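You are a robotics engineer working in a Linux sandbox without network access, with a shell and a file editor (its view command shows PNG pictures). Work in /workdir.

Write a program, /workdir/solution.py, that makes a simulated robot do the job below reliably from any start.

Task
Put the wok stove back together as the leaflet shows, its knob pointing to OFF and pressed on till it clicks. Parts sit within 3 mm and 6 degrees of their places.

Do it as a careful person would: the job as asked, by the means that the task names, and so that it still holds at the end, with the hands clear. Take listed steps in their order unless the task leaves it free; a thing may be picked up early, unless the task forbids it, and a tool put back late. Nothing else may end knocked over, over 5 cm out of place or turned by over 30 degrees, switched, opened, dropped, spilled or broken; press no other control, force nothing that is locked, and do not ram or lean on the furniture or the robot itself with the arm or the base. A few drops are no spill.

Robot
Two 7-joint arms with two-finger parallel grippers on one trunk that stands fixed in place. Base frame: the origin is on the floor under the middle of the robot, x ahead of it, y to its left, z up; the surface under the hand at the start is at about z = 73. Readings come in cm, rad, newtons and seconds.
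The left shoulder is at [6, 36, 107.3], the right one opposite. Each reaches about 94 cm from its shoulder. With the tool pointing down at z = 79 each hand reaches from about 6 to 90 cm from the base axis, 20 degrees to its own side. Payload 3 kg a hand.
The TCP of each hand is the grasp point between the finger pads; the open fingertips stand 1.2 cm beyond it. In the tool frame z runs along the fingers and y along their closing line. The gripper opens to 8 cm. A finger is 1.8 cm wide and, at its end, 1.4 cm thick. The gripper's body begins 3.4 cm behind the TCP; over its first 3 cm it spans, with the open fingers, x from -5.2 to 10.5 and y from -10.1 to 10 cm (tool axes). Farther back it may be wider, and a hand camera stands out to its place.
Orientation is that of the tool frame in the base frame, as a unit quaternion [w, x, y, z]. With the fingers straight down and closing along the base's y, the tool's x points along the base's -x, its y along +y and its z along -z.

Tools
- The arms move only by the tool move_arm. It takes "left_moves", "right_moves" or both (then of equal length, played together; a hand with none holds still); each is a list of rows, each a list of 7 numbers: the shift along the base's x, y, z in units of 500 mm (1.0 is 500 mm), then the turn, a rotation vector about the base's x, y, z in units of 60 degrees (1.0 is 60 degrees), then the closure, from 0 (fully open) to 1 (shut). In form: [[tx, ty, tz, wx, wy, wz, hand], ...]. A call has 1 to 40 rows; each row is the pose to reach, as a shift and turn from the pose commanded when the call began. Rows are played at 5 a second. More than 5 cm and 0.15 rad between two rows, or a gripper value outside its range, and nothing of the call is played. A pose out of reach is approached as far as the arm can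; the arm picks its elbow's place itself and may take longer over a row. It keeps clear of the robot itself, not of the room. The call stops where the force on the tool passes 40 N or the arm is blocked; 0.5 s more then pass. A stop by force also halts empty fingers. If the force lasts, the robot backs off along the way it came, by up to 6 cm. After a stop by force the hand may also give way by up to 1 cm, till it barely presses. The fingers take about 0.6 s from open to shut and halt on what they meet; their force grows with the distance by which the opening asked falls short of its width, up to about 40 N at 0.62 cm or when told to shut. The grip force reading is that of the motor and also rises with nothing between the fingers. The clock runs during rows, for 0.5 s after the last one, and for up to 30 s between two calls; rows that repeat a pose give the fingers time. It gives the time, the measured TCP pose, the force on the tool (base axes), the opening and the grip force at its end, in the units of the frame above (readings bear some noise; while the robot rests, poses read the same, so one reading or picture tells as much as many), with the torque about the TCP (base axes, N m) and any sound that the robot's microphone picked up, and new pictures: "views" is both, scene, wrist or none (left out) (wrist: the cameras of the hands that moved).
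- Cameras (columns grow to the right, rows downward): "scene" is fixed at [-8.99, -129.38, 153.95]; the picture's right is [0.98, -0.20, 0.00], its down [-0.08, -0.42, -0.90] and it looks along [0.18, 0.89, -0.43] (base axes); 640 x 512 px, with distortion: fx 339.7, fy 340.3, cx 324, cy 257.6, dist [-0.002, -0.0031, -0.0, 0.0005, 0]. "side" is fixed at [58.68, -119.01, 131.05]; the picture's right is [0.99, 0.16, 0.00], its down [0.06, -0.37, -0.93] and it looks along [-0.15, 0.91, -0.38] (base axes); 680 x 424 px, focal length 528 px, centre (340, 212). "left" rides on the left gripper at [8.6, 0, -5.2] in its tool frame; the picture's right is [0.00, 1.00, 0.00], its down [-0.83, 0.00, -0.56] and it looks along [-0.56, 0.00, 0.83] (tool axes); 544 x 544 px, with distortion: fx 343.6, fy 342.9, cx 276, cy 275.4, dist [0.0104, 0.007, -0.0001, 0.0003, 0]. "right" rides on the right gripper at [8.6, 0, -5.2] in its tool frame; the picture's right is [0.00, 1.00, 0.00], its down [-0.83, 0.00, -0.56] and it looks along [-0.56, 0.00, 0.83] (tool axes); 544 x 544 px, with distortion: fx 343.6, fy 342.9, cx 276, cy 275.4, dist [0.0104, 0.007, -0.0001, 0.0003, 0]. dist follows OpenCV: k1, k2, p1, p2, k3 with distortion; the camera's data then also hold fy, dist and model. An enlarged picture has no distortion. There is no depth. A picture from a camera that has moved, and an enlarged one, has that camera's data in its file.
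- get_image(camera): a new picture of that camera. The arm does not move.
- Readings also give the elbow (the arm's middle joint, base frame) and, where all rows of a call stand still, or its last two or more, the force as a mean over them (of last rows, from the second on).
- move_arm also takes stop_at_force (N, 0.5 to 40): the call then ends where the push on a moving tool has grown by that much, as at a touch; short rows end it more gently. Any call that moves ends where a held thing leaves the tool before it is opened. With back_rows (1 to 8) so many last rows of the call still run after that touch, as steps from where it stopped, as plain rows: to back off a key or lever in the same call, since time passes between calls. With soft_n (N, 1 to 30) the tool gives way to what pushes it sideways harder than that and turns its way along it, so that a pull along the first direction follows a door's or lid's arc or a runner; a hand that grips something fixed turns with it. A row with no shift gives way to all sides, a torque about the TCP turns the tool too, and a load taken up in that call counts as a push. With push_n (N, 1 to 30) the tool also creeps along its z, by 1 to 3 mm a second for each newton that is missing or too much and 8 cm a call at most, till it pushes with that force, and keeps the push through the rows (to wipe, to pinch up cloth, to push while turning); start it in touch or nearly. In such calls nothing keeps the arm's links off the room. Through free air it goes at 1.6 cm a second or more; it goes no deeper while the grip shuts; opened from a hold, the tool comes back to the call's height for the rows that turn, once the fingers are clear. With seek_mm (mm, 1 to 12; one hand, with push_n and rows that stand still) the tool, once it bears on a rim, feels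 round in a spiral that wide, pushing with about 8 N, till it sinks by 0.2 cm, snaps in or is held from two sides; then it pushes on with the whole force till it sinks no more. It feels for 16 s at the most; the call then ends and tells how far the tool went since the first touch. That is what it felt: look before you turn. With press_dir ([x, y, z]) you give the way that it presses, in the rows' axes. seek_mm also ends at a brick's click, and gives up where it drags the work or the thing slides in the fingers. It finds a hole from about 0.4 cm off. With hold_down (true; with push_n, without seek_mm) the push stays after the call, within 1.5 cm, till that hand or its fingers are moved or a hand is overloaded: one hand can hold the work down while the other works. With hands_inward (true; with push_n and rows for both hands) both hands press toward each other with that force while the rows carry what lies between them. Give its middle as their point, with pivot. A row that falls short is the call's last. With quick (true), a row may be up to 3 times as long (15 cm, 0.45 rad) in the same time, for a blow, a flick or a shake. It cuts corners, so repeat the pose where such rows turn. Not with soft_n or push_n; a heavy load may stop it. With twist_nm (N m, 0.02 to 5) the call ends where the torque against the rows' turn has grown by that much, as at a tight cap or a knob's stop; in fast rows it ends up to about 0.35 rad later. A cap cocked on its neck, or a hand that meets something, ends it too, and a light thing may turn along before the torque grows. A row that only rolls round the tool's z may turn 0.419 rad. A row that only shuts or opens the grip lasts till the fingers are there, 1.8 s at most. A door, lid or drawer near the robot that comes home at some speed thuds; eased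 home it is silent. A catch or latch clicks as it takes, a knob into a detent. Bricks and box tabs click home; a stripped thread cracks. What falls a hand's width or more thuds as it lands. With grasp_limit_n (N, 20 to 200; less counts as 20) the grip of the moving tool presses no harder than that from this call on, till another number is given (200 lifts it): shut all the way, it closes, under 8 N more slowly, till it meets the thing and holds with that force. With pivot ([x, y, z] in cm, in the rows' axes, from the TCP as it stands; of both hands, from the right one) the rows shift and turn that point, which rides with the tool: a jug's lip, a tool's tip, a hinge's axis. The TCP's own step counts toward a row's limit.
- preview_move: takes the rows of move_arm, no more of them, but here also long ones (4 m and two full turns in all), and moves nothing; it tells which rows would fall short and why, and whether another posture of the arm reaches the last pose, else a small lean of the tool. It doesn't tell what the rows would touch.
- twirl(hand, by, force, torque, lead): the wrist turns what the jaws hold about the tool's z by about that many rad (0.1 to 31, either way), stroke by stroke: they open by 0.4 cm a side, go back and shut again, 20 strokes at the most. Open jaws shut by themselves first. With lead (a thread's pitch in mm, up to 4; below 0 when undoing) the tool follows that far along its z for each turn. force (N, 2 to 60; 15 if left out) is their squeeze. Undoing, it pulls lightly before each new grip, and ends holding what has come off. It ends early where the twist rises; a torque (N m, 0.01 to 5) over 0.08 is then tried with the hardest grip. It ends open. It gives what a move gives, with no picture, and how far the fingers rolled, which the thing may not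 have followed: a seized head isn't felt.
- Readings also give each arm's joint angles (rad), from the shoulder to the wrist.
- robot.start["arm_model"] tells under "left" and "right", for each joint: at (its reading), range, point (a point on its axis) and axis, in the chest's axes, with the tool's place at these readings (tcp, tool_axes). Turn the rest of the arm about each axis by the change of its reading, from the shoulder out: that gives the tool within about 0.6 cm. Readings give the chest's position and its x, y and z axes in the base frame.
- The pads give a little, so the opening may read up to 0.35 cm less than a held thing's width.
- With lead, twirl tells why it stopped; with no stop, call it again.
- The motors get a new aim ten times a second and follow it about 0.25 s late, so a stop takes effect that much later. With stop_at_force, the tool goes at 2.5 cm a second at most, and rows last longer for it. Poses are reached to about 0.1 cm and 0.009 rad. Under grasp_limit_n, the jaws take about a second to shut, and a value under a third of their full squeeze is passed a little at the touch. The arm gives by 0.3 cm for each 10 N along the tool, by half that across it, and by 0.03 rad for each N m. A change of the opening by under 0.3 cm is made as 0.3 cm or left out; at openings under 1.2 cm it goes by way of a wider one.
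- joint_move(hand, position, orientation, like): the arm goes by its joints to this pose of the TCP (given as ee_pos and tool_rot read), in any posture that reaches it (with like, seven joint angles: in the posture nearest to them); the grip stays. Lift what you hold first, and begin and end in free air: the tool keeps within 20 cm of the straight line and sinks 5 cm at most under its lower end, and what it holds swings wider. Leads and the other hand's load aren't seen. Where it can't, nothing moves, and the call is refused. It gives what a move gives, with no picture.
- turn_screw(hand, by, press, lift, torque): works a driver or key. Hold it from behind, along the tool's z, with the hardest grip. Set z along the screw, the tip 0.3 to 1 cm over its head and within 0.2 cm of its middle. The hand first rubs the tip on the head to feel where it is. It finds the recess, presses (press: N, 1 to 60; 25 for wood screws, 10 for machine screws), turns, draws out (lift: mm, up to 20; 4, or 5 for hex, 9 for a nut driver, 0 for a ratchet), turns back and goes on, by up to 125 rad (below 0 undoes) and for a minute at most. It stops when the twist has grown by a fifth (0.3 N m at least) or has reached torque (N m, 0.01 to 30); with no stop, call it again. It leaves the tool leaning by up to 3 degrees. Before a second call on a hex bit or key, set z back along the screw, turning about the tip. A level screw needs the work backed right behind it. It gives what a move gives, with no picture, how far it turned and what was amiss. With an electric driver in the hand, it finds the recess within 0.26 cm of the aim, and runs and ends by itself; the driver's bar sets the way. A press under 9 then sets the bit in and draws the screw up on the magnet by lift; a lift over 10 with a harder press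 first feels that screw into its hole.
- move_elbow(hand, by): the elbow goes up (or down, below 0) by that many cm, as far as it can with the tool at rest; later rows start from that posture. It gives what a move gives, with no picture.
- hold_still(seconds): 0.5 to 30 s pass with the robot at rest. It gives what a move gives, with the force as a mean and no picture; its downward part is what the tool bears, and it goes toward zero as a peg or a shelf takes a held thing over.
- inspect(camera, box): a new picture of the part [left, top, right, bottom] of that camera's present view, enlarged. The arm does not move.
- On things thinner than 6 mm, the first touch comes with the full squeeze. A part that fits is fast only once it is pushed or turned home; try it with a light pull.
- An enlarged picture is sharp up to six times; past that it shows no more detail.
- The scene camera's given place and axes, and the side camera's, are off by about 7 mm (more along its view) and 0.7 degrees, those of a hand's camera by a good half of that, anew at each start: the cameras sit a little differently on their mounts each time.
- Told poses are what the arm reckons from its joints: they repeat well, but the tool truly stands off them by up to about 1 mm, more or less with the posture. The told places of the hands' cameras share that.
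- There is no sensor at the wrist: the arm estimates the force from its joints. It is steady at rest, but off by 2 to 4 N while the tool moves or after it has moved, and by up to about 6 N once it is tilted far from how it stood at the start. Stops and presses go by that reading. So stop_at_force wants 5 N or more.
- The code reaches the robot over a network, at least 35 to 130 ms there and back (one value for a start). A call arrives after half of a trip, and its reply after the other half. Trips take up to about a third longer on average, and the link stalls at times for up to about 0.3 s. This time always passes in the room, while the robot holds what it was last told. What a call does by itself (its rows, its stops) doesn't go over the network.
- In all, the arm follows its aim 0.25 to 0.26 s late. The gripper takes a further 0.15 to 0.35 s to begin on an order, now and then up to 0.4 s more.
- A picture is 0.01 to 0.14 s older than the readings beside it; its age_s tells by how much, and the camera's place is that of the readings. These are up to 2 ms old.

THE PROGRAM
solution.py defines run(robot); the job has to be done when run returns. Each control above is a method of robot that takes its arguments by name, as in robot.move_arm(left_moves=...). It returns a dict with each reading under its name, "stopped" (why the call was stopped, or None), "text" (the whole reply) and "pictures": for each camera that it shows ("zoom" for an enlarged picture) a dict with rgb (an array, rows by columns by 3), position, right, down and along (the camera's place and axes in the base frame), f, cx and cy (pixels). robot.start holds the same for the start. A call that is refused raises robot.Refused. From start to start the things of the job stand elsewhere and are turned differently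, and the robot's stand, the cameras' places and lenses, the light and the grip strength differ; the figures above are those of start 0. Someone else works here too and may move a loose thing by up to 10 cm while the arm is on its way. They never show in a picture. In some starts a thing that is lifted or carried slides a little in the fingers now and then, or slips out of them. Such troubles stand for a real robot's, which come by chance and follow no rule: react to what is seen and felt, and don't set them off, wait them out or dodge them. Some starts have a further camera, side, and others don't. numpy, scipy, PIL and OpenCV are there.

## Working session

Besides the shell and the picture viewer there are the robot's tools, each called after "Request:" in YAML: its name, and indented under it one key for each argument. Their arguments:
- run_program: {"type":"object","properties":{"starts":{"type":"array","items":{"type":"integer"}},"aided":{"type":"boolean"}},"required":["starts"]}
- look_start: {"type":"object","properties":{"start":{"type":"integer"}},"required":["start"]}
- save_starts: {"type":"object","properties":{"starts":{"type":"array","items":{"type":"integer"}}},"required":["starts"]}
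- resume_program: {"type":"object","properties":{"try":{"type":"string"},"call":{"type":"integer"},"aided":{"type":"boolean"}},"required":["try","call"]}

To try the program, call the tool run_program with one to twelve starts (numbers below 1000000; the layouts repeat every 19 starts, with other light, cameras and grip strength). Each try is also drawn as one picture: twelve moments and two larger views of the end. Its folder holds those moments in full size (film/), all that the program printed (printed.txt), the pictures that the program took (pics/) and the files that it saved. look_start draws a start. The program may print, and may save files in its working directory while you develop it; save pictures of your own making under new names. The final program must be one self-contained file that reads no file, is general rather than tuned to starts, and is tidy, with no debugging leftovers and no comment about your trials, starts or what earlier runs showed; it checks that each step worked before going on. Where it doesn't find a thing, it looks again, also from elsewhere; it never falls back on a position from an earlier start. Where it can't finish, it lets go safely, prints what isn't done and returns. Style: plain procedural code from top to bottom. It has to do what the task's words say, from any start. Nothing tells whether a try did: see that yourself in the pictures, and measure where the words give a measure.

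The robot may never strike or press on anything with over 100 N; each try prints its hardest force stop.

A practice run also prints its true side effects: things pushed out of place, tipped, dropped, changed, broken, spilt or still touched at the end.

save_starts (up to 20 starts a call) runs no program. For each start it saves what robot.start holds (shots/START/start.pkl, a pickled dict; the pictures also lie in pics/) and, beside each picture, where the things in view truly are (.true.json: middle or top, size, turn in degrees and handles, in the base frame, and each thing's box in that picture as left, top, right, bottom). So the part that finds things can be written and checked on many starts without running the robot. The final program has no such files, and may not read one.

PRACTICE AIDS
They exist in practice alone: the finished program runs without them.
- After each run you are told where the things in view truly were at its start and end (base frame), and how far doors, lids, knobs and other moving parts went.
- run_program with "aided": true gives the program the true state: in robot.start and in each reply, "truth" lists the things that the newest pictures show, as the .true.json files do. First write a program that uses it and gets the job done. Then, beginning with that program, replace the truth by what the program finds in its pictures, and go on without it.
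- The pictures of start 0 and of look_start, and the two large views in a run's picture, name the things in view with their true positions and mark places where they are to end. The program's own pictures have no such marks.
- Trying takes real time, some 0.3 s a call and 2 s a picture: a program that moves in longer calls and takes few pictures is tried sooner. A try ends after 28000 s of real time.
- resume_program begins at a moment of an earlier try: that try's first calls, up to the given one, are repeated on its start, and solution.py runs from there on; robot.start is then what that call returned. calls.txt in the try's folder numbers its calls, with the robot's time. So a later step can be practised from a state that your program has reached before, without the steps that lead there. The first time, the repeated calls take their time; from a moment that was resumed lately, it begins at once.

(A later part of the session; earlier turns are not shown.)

```bash
cd /workdir && ls -R dev | head -60 && cat dev/src/a_geometry.py
```

```text
dev:
ba.py
ba_left.py
ba_parts.py
ba_stove.py
ba_sup.py
build.py
lib0.py
mont.py
rect.py
sol.py
src
stove0.pkl
stove0L.pkl
t1.py
t2.py
util.py

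dev/src:
a_geometry.py
b_vision.py
c_search.py
"""Puts the wok stove back together in the leaflet's order.

Lengths are in cm and poses are 4 x 4 matrices in the base frame. Each thing has a model of
solids and edges. The edges are fitted to the hand cameras' pictures to tell where the thing
is; the solids tell what hides it and what a hand would run into.
"""
from types import SimpleNamespace

import cv2
import numpy as np
from scipy.optimize import least_squares
from scipy.spatial.transform import Rotation

HANDS = ("left", "right")
UP = np.array([0.0, 0.0, 1.0])


# ---------------------------------------------------------------- poses

def shift(x, y, z):
    pose = np.eye(4)
    pose[:3, 3] = x, y, z
    return pose


def spin(vector):
    pose = np.eye(4)
    pose[:3, :3] = cv2.Rodrigues(np.asarray(vector, float))[0]
    return pose


def turn(axis, degrees):
    return spin(np.radians(degrees) * np.eye(3)["xyz".index(axis)])


def spin_at(point, vector):
    return shift(*point) @ spin(vector) @ shift(*-np.asarray(point))


def rotation_of(pose):
    return Rotation.from_matrix(pose[:3, :3]).as_rotvec()


def inverse(pose):
    return np.linalg.inv(pose)


def carry(pose, points):
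    return np.asarray(points) @ pose[:3, :3].T + pose[:3, 3]


def unit(vectors):
    return vectors / (np.linalg.norm(vectors, axis=-1, keepdims=True) + 1e-12)


def dot(a, b):
    return (a * b).sum(-1)


def tilt_of(pose):
    return np.degrees(np.arccos(np.clip(pose[2, 2], -1, 1)))


def heading_of(vector):
    return np.degrees(np.arctan2(vector[1], vector[0]))


def wrap(degrees):
    return (degrees + 180) % 360 - 180


# ---------------------------------------------------------------- models

def outline_normals(corners):
    """Outward normal of each side of an anticlockwise polygon; side k begins at corner k."""
    sides = np.roll(corners, -1, 0) - corners
    return unit(sides[:, ::-1] * [1, -1])


def ring(r0, r1, z0, z1, inner=0.0, outer=0.0, foot=0.0):
    """A ring or disc about z, with chamfers inside and outside its top and round its foot.

    An edge sample holds its point, its direction and the normals of its two faces.
    """
    corners = [(r0, z0), (r1 - foot, z0), (r1, z0 + foot), (r1, z1 - outer),
               (r1 - outer, z1), (r0 + inner, z1), (r0, z1 - inner)]
    corners = np.array(list(dict.fromkeys(corners)), float)
    normals = outline_normals(corners)
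    edges = []
    for (r, z), a, b in zip(corners, np.roll(normals, 1, 0), normals):
        if r > 0:
            angle = np.linspace(0, 2 * np.pi, int(20 + 9 * r), endpoint=False)
            out = np.stack([np.cos(angle), np.sin(angle), 0 * angle], 1)
            edges.append(np.stack([r * out + z * UP, np.cross(UP, out),
                                   a[0] * out + a[1] * UP, b[0] * out + b[1] * UP], 1))
    edges = np.concatenate(edges)
    low, high = z0 + foot, z1 - max(inner, outer)
    rings = [(r0, r1 - foot, z0, high), (r0, r1, low, high), (r0 + inner, r1 - outer, low, z1)]
    return SimpleNamespace(edges=edges, rounding=np.zeros(len(edges)),
                           rings=list(dict.fromkeys(rings)), blocks=[])


def block(corners, half, pose=np.eye(4), spacing=0.25, rounding=0.0):
    """A convex anticlockwise outline in x and z, reaching `half` to either side in y."""
    corners = np.array(corners, float)
    points = np.insert(corners, 1, 0, axis=1)
    normals = np.insert(outline_normals(corners), 1, 0, axis=1)
    side = np.array([0.0, 1.0, 0.0])
    lines = []
    for k, point in enumerate(points):
        following = points[(k + 1) % len(points)]
        lines.append((point - half * side, point + half * side, normals[k - 1], normals[k]))
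        lines += [(point + half * s, following + half * s, normals[k], s) for s in (side, -side)]
    edges = []
    for a, b, first, second in lines:
        count = max(2, int(np.linalg.norm(b - a) / spacing))
        edges += [(a + (b - a) * (k + 0.5) / count, unit(b - a), first, second) for k in range(count)]
    edges = np.array(edges) @ pose[:3, :3].T
    edges[:, 0] += pose[:3, 3]
    faces = np.vstack([normals, side, -side]) @ pose[:3, :3].T
    offsets = np.append(dot(normals, points), [half, half]) + faces @ pose[:3, 3]
    return SimpleNamespace(edges=edges, rounding=np.full(len(edges), rounding),
                           rings=[], blocks=[(faces, offsets)])


def box(x0, x1, half, z0, z1, **options):
    return block([(x0, z0), (x1, z0), (x1, z1), (x0, z1)], half, **options)


def depth_outside(shape, points):
    """About how far each point lies outside the shape (below 0: inside)."""
    radius, z = np.hypot(points[:, 0], points[:, 1]), points[:, 2]
    gaps = [np.maximum.reduce([r0 - radius if r0 else z0 - z, radius - r1, z0 - z, z - z1])
            for r0, r1, z0, z1 in shape.rings]
    gaps += [(points @ faces.T - offsets).max(1) for faces, offsets in shape.blocks]
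    return np.min(gaps, 0)


def join(*pieces):
    """One shape of several, without the edges that lie buried in another piece."""
    edges, rounding = [], []
    for piece in pieces:
        beside = [piece.edges[:, 0] + 0.04 * piece.edges[:, k] - 0.04 * piece.edges[:, 5 - k] for k in (2, 3)]
        free = np.ones(len(piece.edges), bool)
        for other in pieces:
            if other is not piece:
                free &= (depth_outside(other, beside[0]) > 0) & (depth_outside(other, beside[1]) > 0)
        edges.append(piece.edges[free])
        rounding.append(piece.rounding[free])
    return SimpleNamespace(edges=np.concatenate(edges), rounding=np.concatenate(rounding),
                           rings=[r for piece in pieces for r in piece.rings],
                           blocks=[b for piece in pieces for b in piece.blocks])


def socket_at(pose):
    """Four walls round a slot for a support's foot."""
    options = dict(rounding=0.04, spacing=0.14)
    ends = [box(x - 0.2, x + 0.2, 0.95, 0, 1.8, pose=pose, **options) for x in (-1.15, 1.15)]
    sides = [box(-0.95, 0.95, 0.2, 0, 1.8, pose=pose @ shift(0, y, 0), **options) for y in (-0.75, 0.75)]
    return join(*ends, *sides)


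def spindle_at(pose):
    corners = [(-0.3, 0), (0.3, 0), (0.3, 1.4), (-0.3, 1.4)]
    return SimpleNamespace(edges=carry_edges(pose, ring(0, 0.3, 0, 1.4, outer=0.1).edges),
                           rounding=ring(0, 0.3, 0, 1.4, outer=0.1).rounding, rings=[],
                           blocks=block(np.array(corners) * [0.45, 0.98], 0.135, pose).blocks)


def carry_edges(pose, edges):
    edges = edges @ pose[:3, :3].T
    edges[:, 0] += pose[:3, 3]
    return edges


def fingers(opening):
    pieces = []
    for degrees in (90, -90):
        pose = turn("z", degrees) @ shift(opening / 2, 0, 0)
        pieces += [box(0, 1.45, 0.9, -0.7, 1.2, pose=pose, spacing=0.3),
                   block([(1.5, -2.3), (2.7, -2.3), (1.45, -0.55), (0.7, -0.7)], 1.0, pose, spacing=0.4),
                   box(1.0, 2.7, 1.05, -3.5, -2.3, pose=pose, spacing=0.5)]
    return join(*pieces)


# The stove's origin is on its top plate under the burner's middle; its knob is towards -x.
SOCKETS = [turn("z", degrees) @ shift(10.2, 0, 0) for degrees in (-45, 45, -135, 135)]
SPINDLE = shift(-13.0, 0, 0)
COLLAR = ring(2.04, 3.0, 0, 1.6, inner=0.17, outer=0.07)
FITTINGS = join(COLLAR, spindle_at(SPINDLE), *[socket_at(pose) for pose in SOCKETS])
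CASING = box(-15.7, 12.1, 12.9, -6.0, -0.02, spacing=0.7, rounding=0.2)
STOVE = join(FITTINGS, CASING)
STOVE_HEIGHT = 7.0
BOARD_HEIGHT = 1.2
BOARD = box(-17, 17, 40, -BOARD_HEIGHT, 0, spacing=0.8, rounding=0.3)
TABLE = box(-100, 100, 100, -5, 0, spacing=200)
HOLDER = box(-1.45, 1.45, 1.05, 0, 1.8, spacing=0.5)

# The hand without its fingers, in the tool frame: body, box at its back, camera, wrist.
PALM = join(block([(-3.1, -11), (3.1, -11), (2.1, -3.4), (-2.1, -3.4)], 10.2, spacing=0.7),
            box(-5.2, -3.0, 1.75, -8.2, -4.4, spacing=0.7),
            block([(7.5, -6.3), (9.1, -8.3), (11.1, -6.9), (9.7, -4.8)], 1.6, spacing=0.5),
            ring(0, 4.5, -25, -11))

# A part's origin is under its middle (a support's: under its foot, with its arm towards -x).
#   seat: its height on the stove; entry: how far above that it first meets what guides it
#   wall: where the fingers pinch it, off its middle; width: what they close on
#   tips: heights for the fingertips, best first; slack: how far the fingers open to let go
PARTS = {
    "drip pan": SimpleNamespace(
        shape=join(ring(3.1, 7.7, 0, 0.35, inner=0.12), ring(7.7, 8.2, 0, 1.7, outer=0.05)),
        seat=0.0, entry=1.6, wall=7.92, width=0.56, tips=(0.6, 0.85), slack=0.8),
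    "burner base": SimpleNamespace(
        shape=join(ring(0, 1.95, 0, 1.5, foot=0.2), ring(0, 5.2, 1.5, 2.3, outer=0.05),
                   ring(0, 3.53, 2.3, 2.88, outer=0.15), ring(0, 1.1, 2.88, 4.7, outer=0.15)),
        seat=0.1, entry=1.5, wall=0.0, width=2.2, tips=(3.08, 3.4), slack=1.0),
    "flame ring": SimpleNamespace(
        shape=ring(3.6, 5.2, 0, 1.4, inner=0.09, outer=0.06),
        seat=2.4, entry=0.6, wall=4.34, width=1.7, tips=(0.66,), slack=0.6),
    "ring cap": SimpleNamespace(
        shape=join(ring(3.1, 3.5, 0, 0.7, foot=0.06), ring(3.1, 5.4, 0.7, 1.4, outer=0.06)),
        seat=3.1, entry=0.7, wall=4.19, width=2.42, tips=(0.4, 0.7), slack=0.34),
    "burner crown": SimpleNamespace(
        shape=ring(1.15, 2.05, 0, 2.6, inner=0.125, outer=0.06, foot=0.06),
        seat=2.98, entry=1.82, wall=0.0, width=4.1, tips=(1.66,), slack=0.8),
    "centre cap": SimpleNamespace(
        shape=join(ring(0, 1.08, 0, 0.7, foot=0.15), ring(0, 2.35, 0.7, 1.6, outer=0.2)),
        seat=4.88, entry=0.7, wall=0.0, width=4.7, tips=(0.4, 0.75), slack=0.8),
    "wok support": SimpleNamespace(
        shape=join(box(-0.9, 0.9, 0.5, 0, 1.87, spacing=0.14, rounding=0.06),
                   block([(-0.9, 1.87), (1.6, 1.87), (1.6, 9.0), (0.65, 9.2), (-0.9, 8.6)], 0.5, rounding=0.06),
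                   block([(-4.0, 6.7), (-0.9, 6.3), (-0.9, 8.6), (-4.0, 7.4)], 0.5, rounding=0.06)),
        seat=0.0, entry=1.8, wall=0.0, width=1.0, tips=(5.8, 6.6), slack=1.0),
    "gas knob": SimpleNamespace(
        shape=ring(0, 1.9, 0, 2.4, outer=0.2),
        seat=0.0, entry=1.4, wall=0.0, width=3.8, tips=(0.7, 1.2), slack=0.8),
}
```

```bash
cd /workdir && cat dev/src/b_vision.py dev/src/c_search.py && cat dev/build.py dev/util.py dev/t2.py dev/lib0.py
```

```text
# ---------------------------------------------------------------- pictures

def thing(shape, pose, margin=0.0):
    return SimpleNamespace(shape=shape, pose=pose, margin=margin)


def told_camera(picture):
    pose = shift(*picture["position"])
    axes = np.transpose([picture["right"], picture["down"], picture["along"]])
    pose[:3, :3] = Rotation.from_matrix(axes).as_matrix()
    return pose


def make_view(picture, camera, in_front):
    """A picture made ready for finding edges; `in_front` lists what may hide them."""
    image = cv2.GaussianBlur(np.sqrt(picture["rgb"].astype(np.float32) / 255 + 0.01), (0, 0), 0.9)
    dx, dy = (cv2.Sobel(image, cv2.CV_32F, *order, scale=1 / 8) for order in ((1, 0), (0, 1)))
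    xx, yy, xy = dot(dx, dx), dot(dy, dy), dot(dx, dy)
    grain = max(float(np.sqrt(np.percentile(xx + yy, 35))), 0.0012)
    xx, yy, xy = (cv2.GaussianBlur(a, (0, 0), 1.3) for a in (xx, yy, xy))
    slant = np.dstack([xx - yy, 2 * xy]) / (xx + yy + (2.5 * grain + 0.008) ** 2)[..., None]
    return SimpleNamespace(rgb=picture["rgb"], image=image, slant=slant, grain=grain, camera=camera,
                           to_camera=inverse(camera), f=picture["f"], in_front=in_front,
                           centre=np.array([picture["cx"], picture["cy"]]) - 0.5)


def project(view, points):
    local = carry(view.to_camera, points)
    return view.centre + view.f * local[..., :2] / np.maximum(local[..., 2:], 1e-3)


def in_picture(view, pixels, border=4):
    return ((pixels > border) & (pixels < np.array(view.image.shape[1::-1]) - border)).all(-1)


def sample(image, pixels):
    pixels = pixels.astype(np.float32)
    return cv2.remap(image, pixels[..., 0], pixels[..., 1], cv2.INTER_LINEAR)


def hidden_by(other, points, eye):
    """Which lines of sight from the points to the eye pass through the other thing."""
    to_local = inverse(other.pose)
    start = carry(to_local, points)
    ray = carry(to_local, eye) - start + 1e-9
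    grow = other.margin - 0.02
    hidden = np.zeros(len(points), bool)
    closest = -dot(start[:, :2], ray[:, :2]) / dot(ray[:, :2], ray[:, :2])
    for r0, r1, z0, z1 in other.shape.rings:
        ends = np.sort((np.array([[z0 - grow], [z1 + grow]]) - start[:, 2]) / ray[:, 2], 0).clip(0, 1)
        along = np.vstack([ends, closest.clip(*ends)])
        radius = np.hypot(start[:, 0] + along * ray[:, 0], start[:, 1] + along * ray[:, 1])
        hidden |= (ends[1] > ends[0]) & (radius[2] < r1 + grow) & (radius.max(0) > r0 - grow)
    for faces, offsets in other.shape.blocks:
        rate = ray @ faces.T
        along = (offsets + grow - start @ faces.T) / rate
        hidden |= np.where(rate < 0, along, 0).max(1) < np.where(rate > 0, along, 1).min(1)
    return hidden


def visible_edges(view, shape, pose, others):
    """Points and directions of the edges in sight, and the directions across them."""
    edges = carry_edges(pose, shape.edges)
    eye = view.camera[:3, 3]
    facing = dot(edges[:, 2:], unit(eye - edges[:, :1])) > 0.03
    keep = np.flatnonzero(facing.any(1) & in_picture(view, project(view, edges[:, 0])))
    for other in [thing(shape, pose), *view.in_front, *others]:
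        keep = keep[~hidden_by(other, edges[keep, 0], eye)]
    points, along, first, second = edges[keep].transpose(1, 0, 2)
    across = unit(np.cross(along, eye - points))
    corner = (first + second) / (1 + dot(first, second))[:, None]
    outline = across * np.sign(dot(across, corner))[:, None]
    surface = np.where(facing[keep].all(1)[:, None], unit(corner), outline)
    return points + shape.rounding[keep, None] * (surface - corner), along, across


def edge_offsets(view, points, along, across, reach):
    """How far across each model edge the picture's edge lies, and how clear it is (0 to 1)."""
    pixel = carry(view.to_camera, points)[:, 2] / view.f
    at = project(view, points)
    step = project(view, points + pixel[:, None] * across) - at
    slide = unit(project(view, points + pixel[:, None] * along) - at)
    width = np.maximum(reach / pixel, 1.0)[:, None]
    steps = np.arange(-int(2.2 * width.max()) - 3, int(2.2 * width.max()) + 4)
    line = at[:, None] + steps[:, None] * step[:, None]
    profile = sum(sample(view.image, line + a * slide[:, None]) for a in (-2, 0, 2)) / 3
    slope = np.linalg.norm(profile[:, 2:] - profile[:, :-2], axis=2) / 2
    before, here, after, steps = slope[:, :-2], slope[:, 1:-1], slope[:, 2:], steps[2:-2]
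    peak = (here >= before) & (here > after) & in_picture(view, line[:, 2:-2], 3)
    strength = np.maximum(here - 1.3 * view.grain, 0) * peak
    best = (np.sqrt(strength) * np.exp(-0.5 * (steps / width) ** 2)).argmax(1)
    before, here, after, strength = (a[np.arange(len(best)), best] for a in (before, here, after, strength))
    fraction = 0.5 * (before - after) / np.minimum(before - 2 * here + after, -1e-6)
    return (steps[best] + fraction.clip(-1, 1)) * pixel, np.minimum(strength / (2 * view.grain + 0.006), 1), pixel


COARSE = (0.3, 0.2, 0.14, 0.1, 0.07, 0.05, 0.03)
FINE = (0.1, 0.07, 0.05, 0.03, 0.02)


def fit(views, shape, pose, others=(), reaches=COARSE, stiff=(0, 0, 0, 0, 0, 0)):
    """Moves a model on to the pictures' edges. Gives its pose and the share of edges that match.

    `stiff` weighs against shifts along, then turns about, the base's x, y and z.
    """
    first = pose
    for k, reach in enumerate(reaches):
        if k % 2 == 0:
            local = [[a @ pose[:3, :3] for a in (points - pose[:3, 3], along)]
                     for points, along, _ in (visible_edges(view, shape, pose, others) for view in views)]
        found = []
        for view, (points, along) in zip(views, local):
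            if len(points):
                points, along = carry(pose, points), along @ pose[:3, :3].T
                across = unit(np.cross(along, view.camera[:3, 3] - points))
                found.append((points, across, *edge_offsets(view, points, along, across, reach)))
        if sum(len(f[0]) for f in found) < 25:
            return pose, 0.0
        points, across, offsets, clear, pixel = (np.concatenate(a) for a in zip(*found))
        middle = points.mean(0)
        slopes = np.hstack([across, np.cross(points - middle, across)])
        so_far = pose @ inverse(first)
        moved = np.append(middle - carry(inverse(so_far), middle), rotation_of(so_far))
        damping = np.array([0.05, 0.05, 0.05, 0.4, 0.4, 0.4])
        change = np.zeros(6)
        for spread in (1.5, 0.8, 0.5, 0.5):
            weight = clear / (1 + ((offsets - slopes @ change) / (spread * np.maximum(reach, pixel))) ** 2) ** 2
            weighted = slopes.T * weight
            change = np.linalg.solve(weighted @ slopes + np.diag(damping + stiff), weighted @ offsets - stiff * moved)
        pose = shift(*change[:3]) @ spin_at(middle, change[3:]) @ pose
    misfit = (offsets - slopes @ change) / np.hypot(0.015, 0.7 * pixel)
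    return pose, float(np.mean(clear * np.exp(-0.5 * misfit ** 2)))


def sweep(view, shape, pose, half, others=(), samples=90):
    """Slides a model over a level square. Gives the best match and the pose there."""
    points, along, _ = visible_edges(view, shape, pose, others)
    if len(points) < 30:
        return 0.0, pose
    chosen = np.linspace(0, len(points) - 1, min(samples, len(points))).astype(int)
    points, along = points[chosen], along[chosen]
    line = unit(project(view, points + 0.01 * along) - project(view, points))
    slant = np.stack([line[:, 1] ** 2 - line[:, 0] ** 2, -2 * line[:, 0] * line[:, 1]], 1).astype(np.float32)
    count = int(np.ceil(half * view.f / np.linalg.norm(pose[:3, 3] - view.camera[:3, 3]) / 2.5))
    steps = np.linspace(-half, half, 2 * min(count, 20) + 1)
    grid = np.stack(np.meshgrid(steps, steps, 0), -1).reshape(-1, 3)
    x, y, z = (np.float32(a)[:, None] + np.float32(b) for a, b in
               zip(view.to_camera[:3, :3] @ grid.T, carry(view.to_camera, points).T))
    found = cv2.remap(view.slant, x / z * view.f + np.float32(view.centre[0]),
                      y / z * view.f + np.float32(view.centre[1]), cv2.INTER_LINEAR)
    match = found.reshape(len(grid), -1) @ slant.ravel() / len(points)
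    return float(match.max()), shift(*grid[match.argmax()]) @ pose


def best_of(results):
    return max(results, key=lambda result: result[1])


def polish(views, shape, pose, others=(), spread=0.15, lean=3.0, tries=8, stiff=(0, 0, 0, 0, 0, 0)):
    """Fits from several nearby first guesses, as chamfers put look-alike edges side by side."""
    chance = np.random.default_rng(0)
    best = fit(views, shape, pose, others, FINE, stiff)
    middle = carry(pose, shape.edges[:, 0].mean(0))
    sight = unit(middle - views[-1].camera[:3, 3])
    free = np.array(stiff) == 0
    for k in range(tries):
        nudge = (0.4 * chance.normal(0, spread, 3) + 2 * chance.normal(0, spread) * sight) * free[:3]
        twist = np.radians(chance.normal(0, lean, 3)) * free[3:]
        twist -= (twist @ pose[:3, 2]) * pose[:3, 2]
        guess = shift(*nudge) @ spin_at(middle, twist) @ (best[0] if k > tries / 2 else pose)
        best = best_of([best, fit(views, shape, guess, others, FINE if k % 2 else COARSE, stiff)])
    return best_of([best, fit(views, shape, best[0], others, FINE[2:], stiff)])


def leanings(shape):
    """The ways in which a round part may lean, as turns about its middle."""
    radius, height = shape.edges[:, 0, 0].max(), shape.edges[:, 0, 2].max()
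    angles = (7, 14) if radius > 7 else (9, 18) if radius > 4 else (13, 26, 38)
    turns = [np.eye(4)]
    for k, degrees in enumerate(angles):
        for angle in np.linspace(0, 2 * np.pi, 12 if k else 8, endpoint=False):
            turns.append(spin_at(UP * height / 2, np.radians(degrees) * np.array([np.cos(angle), np.sin(angle), 0])))
    return turns


def scan(view, shape, level, heading=0.0, others=()):
    """The best match of an upright model in each square of the worktop that the picture shows."""
    found = []
    for x in np.arange(24.0, 105, 8):
        for y in np.arange(-72.0, 73, 8):
            pose = shift(x, y, level(x, y)) @ turn("z", heading)
            if in_picture(view, project(view, pose[:3, 3]), -10):
                found.append(sweep(view, shape, pose, 4.1, others, 60))
    return sorted(found, key=lambda match: -match[0])


def settle(view, shape, pose, others, half=1.6):
    """The best fit of a round part near an upright first guess, however it leans."""
    swept = [sweep(view, shape, pose @ leaning, half, others) for leaning in leanings(shape)]
    swept = sorted(swept[1:], key=lambda match: -match[0])[:3] + swept[:1]
    return best_of([fit([view], shape, guess, others) for _, guess in swept])


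def find_stove(view, level):
    found = []
    for _, collar in scan(view, COLLAR, lambda x, y: level)[:4]:
        swept = [sweep(view, STOVE, collar @ turn("z", degrees), 0.6, samples=250) for degrees in range(0, 360, 3)]
        for _, guess in sorted(swept, key=lambda match: -match[0])[:4]:
            found.append(fit([view], STOVE, guess, reaches=(0.5, 0.4) + COARSE, stiff=(0, 0, 0, 300, 300, 0)))
    return best_of(found + [(None, 0.0)])
import sys,glob
src=''.join(open(f).read() for f in sorted(glob.glob('/workdir/dev/src/*.py')))
open('/workdir/dev/sol.py','w').write(src)
for a in sys.argv[1:]: src+='\n\n'+open('/workdir/dev/%s.py'%a).read()
open('/workdir/solution.py','w').write(src)
import sys,pickle,json,glob,time; sys.path.insert(0,'/workdir/dev')
import numpy as np, cv2
from sol import *
import sol
np.set_printoptions(precision=2,suppress=True,linewidth=150)
def undist(p):
    if 'dist' not in p: return p
    K=np.array([[p['f'],0,p['cx']-.5],[0,p.get('fy',p['f']),p['cy']-.5],[0,0,1]]); K2=K.copy(); K2[1,1]=p['f']
    q={k:v for k,v in p.items() if k not in('dist','fy')}; q['rgb']=cv2.undistort(p['rgb'],K,np.array(p['dist']),None,K2); return q
MOUNT=shift(8.6,0,-5.2); MOUNT[:3,:3]=np.array([[0,1,0],[-0.8266,0,-0.5628],[-0.5628,0,0.8266]]).T
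def mkview(p,err=np.eye(4),opening=8):
    c=told_camera(p); return make_view(undist(p),c@err,[thing(fingers(opening),c@inverse(MOUNT),0.3)])
def calmat(f):
    p=pickle.load(open(f,'rb')); return shift(p['tx'],p['ty'],p['tz'])@spin([-p['rx'],-p['ry'],-p['rz']])
def draw(view,items,others=(),gain=1.4,scale=1):
    im=cv2.resize((255*(view.rgb/255.)**(1/gain)).astype(np.uint8),None,fx=scale,fy=scale,interpolation=cv2.INTER_CUBIC)
    for shape,pose in items:
        for u in project(view,visible_edges(view,shape,pose,others)[0]):
            u=(u+.5)*scale-.5; cv2.circle(im,(int(u[0]*16),int(u[1]*16)),12,(0,255,0),-1,cv2.LINE_AA,4)
    return np.ascontiguousarray(im[::-1,::-1])
def sheet(ims,cols,out='/tmp/a.png',size=500,labels=None):
    ims=[cv2.resize(i,(size,size),interpolation=cv2.INTER_AREA) for i in ims]
    for i,l in zip(ims,labels or []): cv2.putText(i,l,(3,14),0,0.45,(255,255,0),1,cv2.LINE_AA)
    while len(ims)%cols: ims.append(np.zeros_like(ims[0]))
    cv2.imwrite(out,np.vstack([np.hstack(ims[k:k+cols]) for k in range(0,len(ims),cols)])[...,::-1])
from util import *
def truth(s):
    d=json.load(open('/workdir/shots/%d/pics/000_scene.true.json'%s)); return d['things']
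for s in map(int,sys.argv[1:]):
    st=pickle.load(open('/workdir/shots/%d/start.pkl'%s,'rb')); T=truth(s)
    C=np.array([t['centre'] for t in T if t['name']=='wok stove'][0])+[1.2,0,2.6]
    stove=thing(STOVE,shift(*C))
    def level(x,y): return 74.2 if abs(x-C[0]+1.8)<17 and abs(y-C[1])<40 else 73
    for h in HANDS:
        v=mkview(st['pictures'][h]); t0=time.time()
        P,sc=find_stove(v,81.2); line='%d %s g%.4f stove %.2f %s %.1f (%.1fs)'%(s,h[0],v.grain,sc,P[:3,3]-C,heading_of(P[:3,0]),time.time()-t0)
        for n,part in PARTS.items():
            if n=='wok support': continue
            tt=[t for t in T if t['name']==n][0]; c=np.array(tt['centre']); hh=tt['size'][2]
            vis=len(visible_edges(v,part.shape,shift(*(c-[0,0,hh/2])),[stove])[0])/max(1,len(part.shape.edges))
            if vis<0.25 : continue
            t0=time.time(); cands=scan(v,part.shape,lambda x,y:level(x,y)*.5+36.85,others=[stove])[:5]
            res=[settle(v,part.shape,p,[stove]) for _,p in cands]
            e=[np.linalg.norm((carry(p,[0,0,hh/2])-c)[:2]) for p,_ in res]
            good=[r[1] for r,d in zip(res,e) if d<1.5]; bad=[r[1] for r,d in zip(res,e) if d>=1.5]
            line+=' | %s %.2f/%.2f #%s'%(n.split()[0][:3]+n.split()[1][:2],max(good+[0]),max(bad+[0]),[i for i,d in enumerate(e) if d<1.5][:1])
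        print(line,'%.1fs'%(time.time()-t0),flush=True)
import numpy as np, cv2, pickle
from scipy.spatial.transform import Rotation as Rot
from PIL import Image
S = {}
def quatR(q): return Rot.from_quat([q[1],q[2],q[3],q[0]]).as_matrix()
DOWN = np.diag([-1.,1,-1])
def Rz(d): return Rot.from_euler('z',d,degrees=True).as_matrix()
def Ry(d): return Rot.from_euler('y',d,degrees=True).as_matrix()
def Rx(d): return Rot.from_euler('x',d,degrees=True).as_matrix()
def init(robot):
    S['robot']=robot; S['last']=robot.start
    for h in ('left','right'):
        S[h]=dict(p=np.array(robot.start[h+'_ee_pos']),R=quatR(robot.start[h+'_tool_rot']),g=1-robot.start[h+'_opening']/8)
        S[h]['g']=float(np.clip(S[h]['g'],0,1))
def go(h,p=None,R=None,g=None,step=4.5,hold=1,**kw):
    st=S[h]
    p=st['p'] if p is None else np.array(p,float); R=st['R'] if R is None else R; g=st['g'] if g is None else g
    d=p-st['p']; w=Rot.from_matrix(R@st['R'].T).as_rotvec()
    n=max(1,int(np.ceil(max(np.linalg.norm(d)/step,np.linalg.norm(w)/0.14))))
    rows=[list(d*k/n/50)+list(w*k/n/(np.pi/3))+[g] for k in range(1,n+1)]
    rows+= [rows[-1]]*hold
    r=S['robot'].move_arm(**{h+'_moves':[[float(x) for x in row] for row in rows]},**kw)
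    st.update(p=p,R=R,g=g)
    if r['stopped']:
        print('stopped',r['stopped'])
        st.update(p=np.array(r[h+'_ee_pos']),R=quatR(r[h+'_tool_rot']))
    S['last']=r
    return r
def save(name,pic):
    Image.fromarray(pic['rgb']).save(name+'.png')
    pickle.dump(pic,open(name+'.pkl','wb'))
def campose(target,dist,yaw=0,pitch=0):
    """tool pose so that the camera looks at target from dist; pitch 0 = fingers down; -34: camera straight down"""
    R=Rz(yaw)@Ry(-pitch)@DOWN
    along=R@np.array([-0.5628,0,0.8266])
    c=np.array(target)-along*dist
    return c-R@np.array([8.6,0,-5.2]),R
def zoom(h,name,target,half):
    pic=S['cam']
    d=np.array(target)-pic['position']; z=d@pic['along']
    u=pic['cx']+pic['f']*(d@pic['right'])/z; v=pic['cy']+pic['f']*(d@pic['down'])/z; s=max(46,half*pic['f']/z)
    if not(20<u<524 and 20<v<524): return
    u=np.clip(u,s,544-s); v=np.clip(v,s,544-s)
    box=[int(max(0,u-s)),int(max(0,v-s)),int(min(544,u+s)),int(min(544,v+s))]
    save(name,S['robot'].inspect(camera=h,box=box)['pictures']['zoom'])
def shot(h,name):
    S['cam']=S['robot'].get_image(camera=h)['pictures'][h]; save(name,S['cam'])
```

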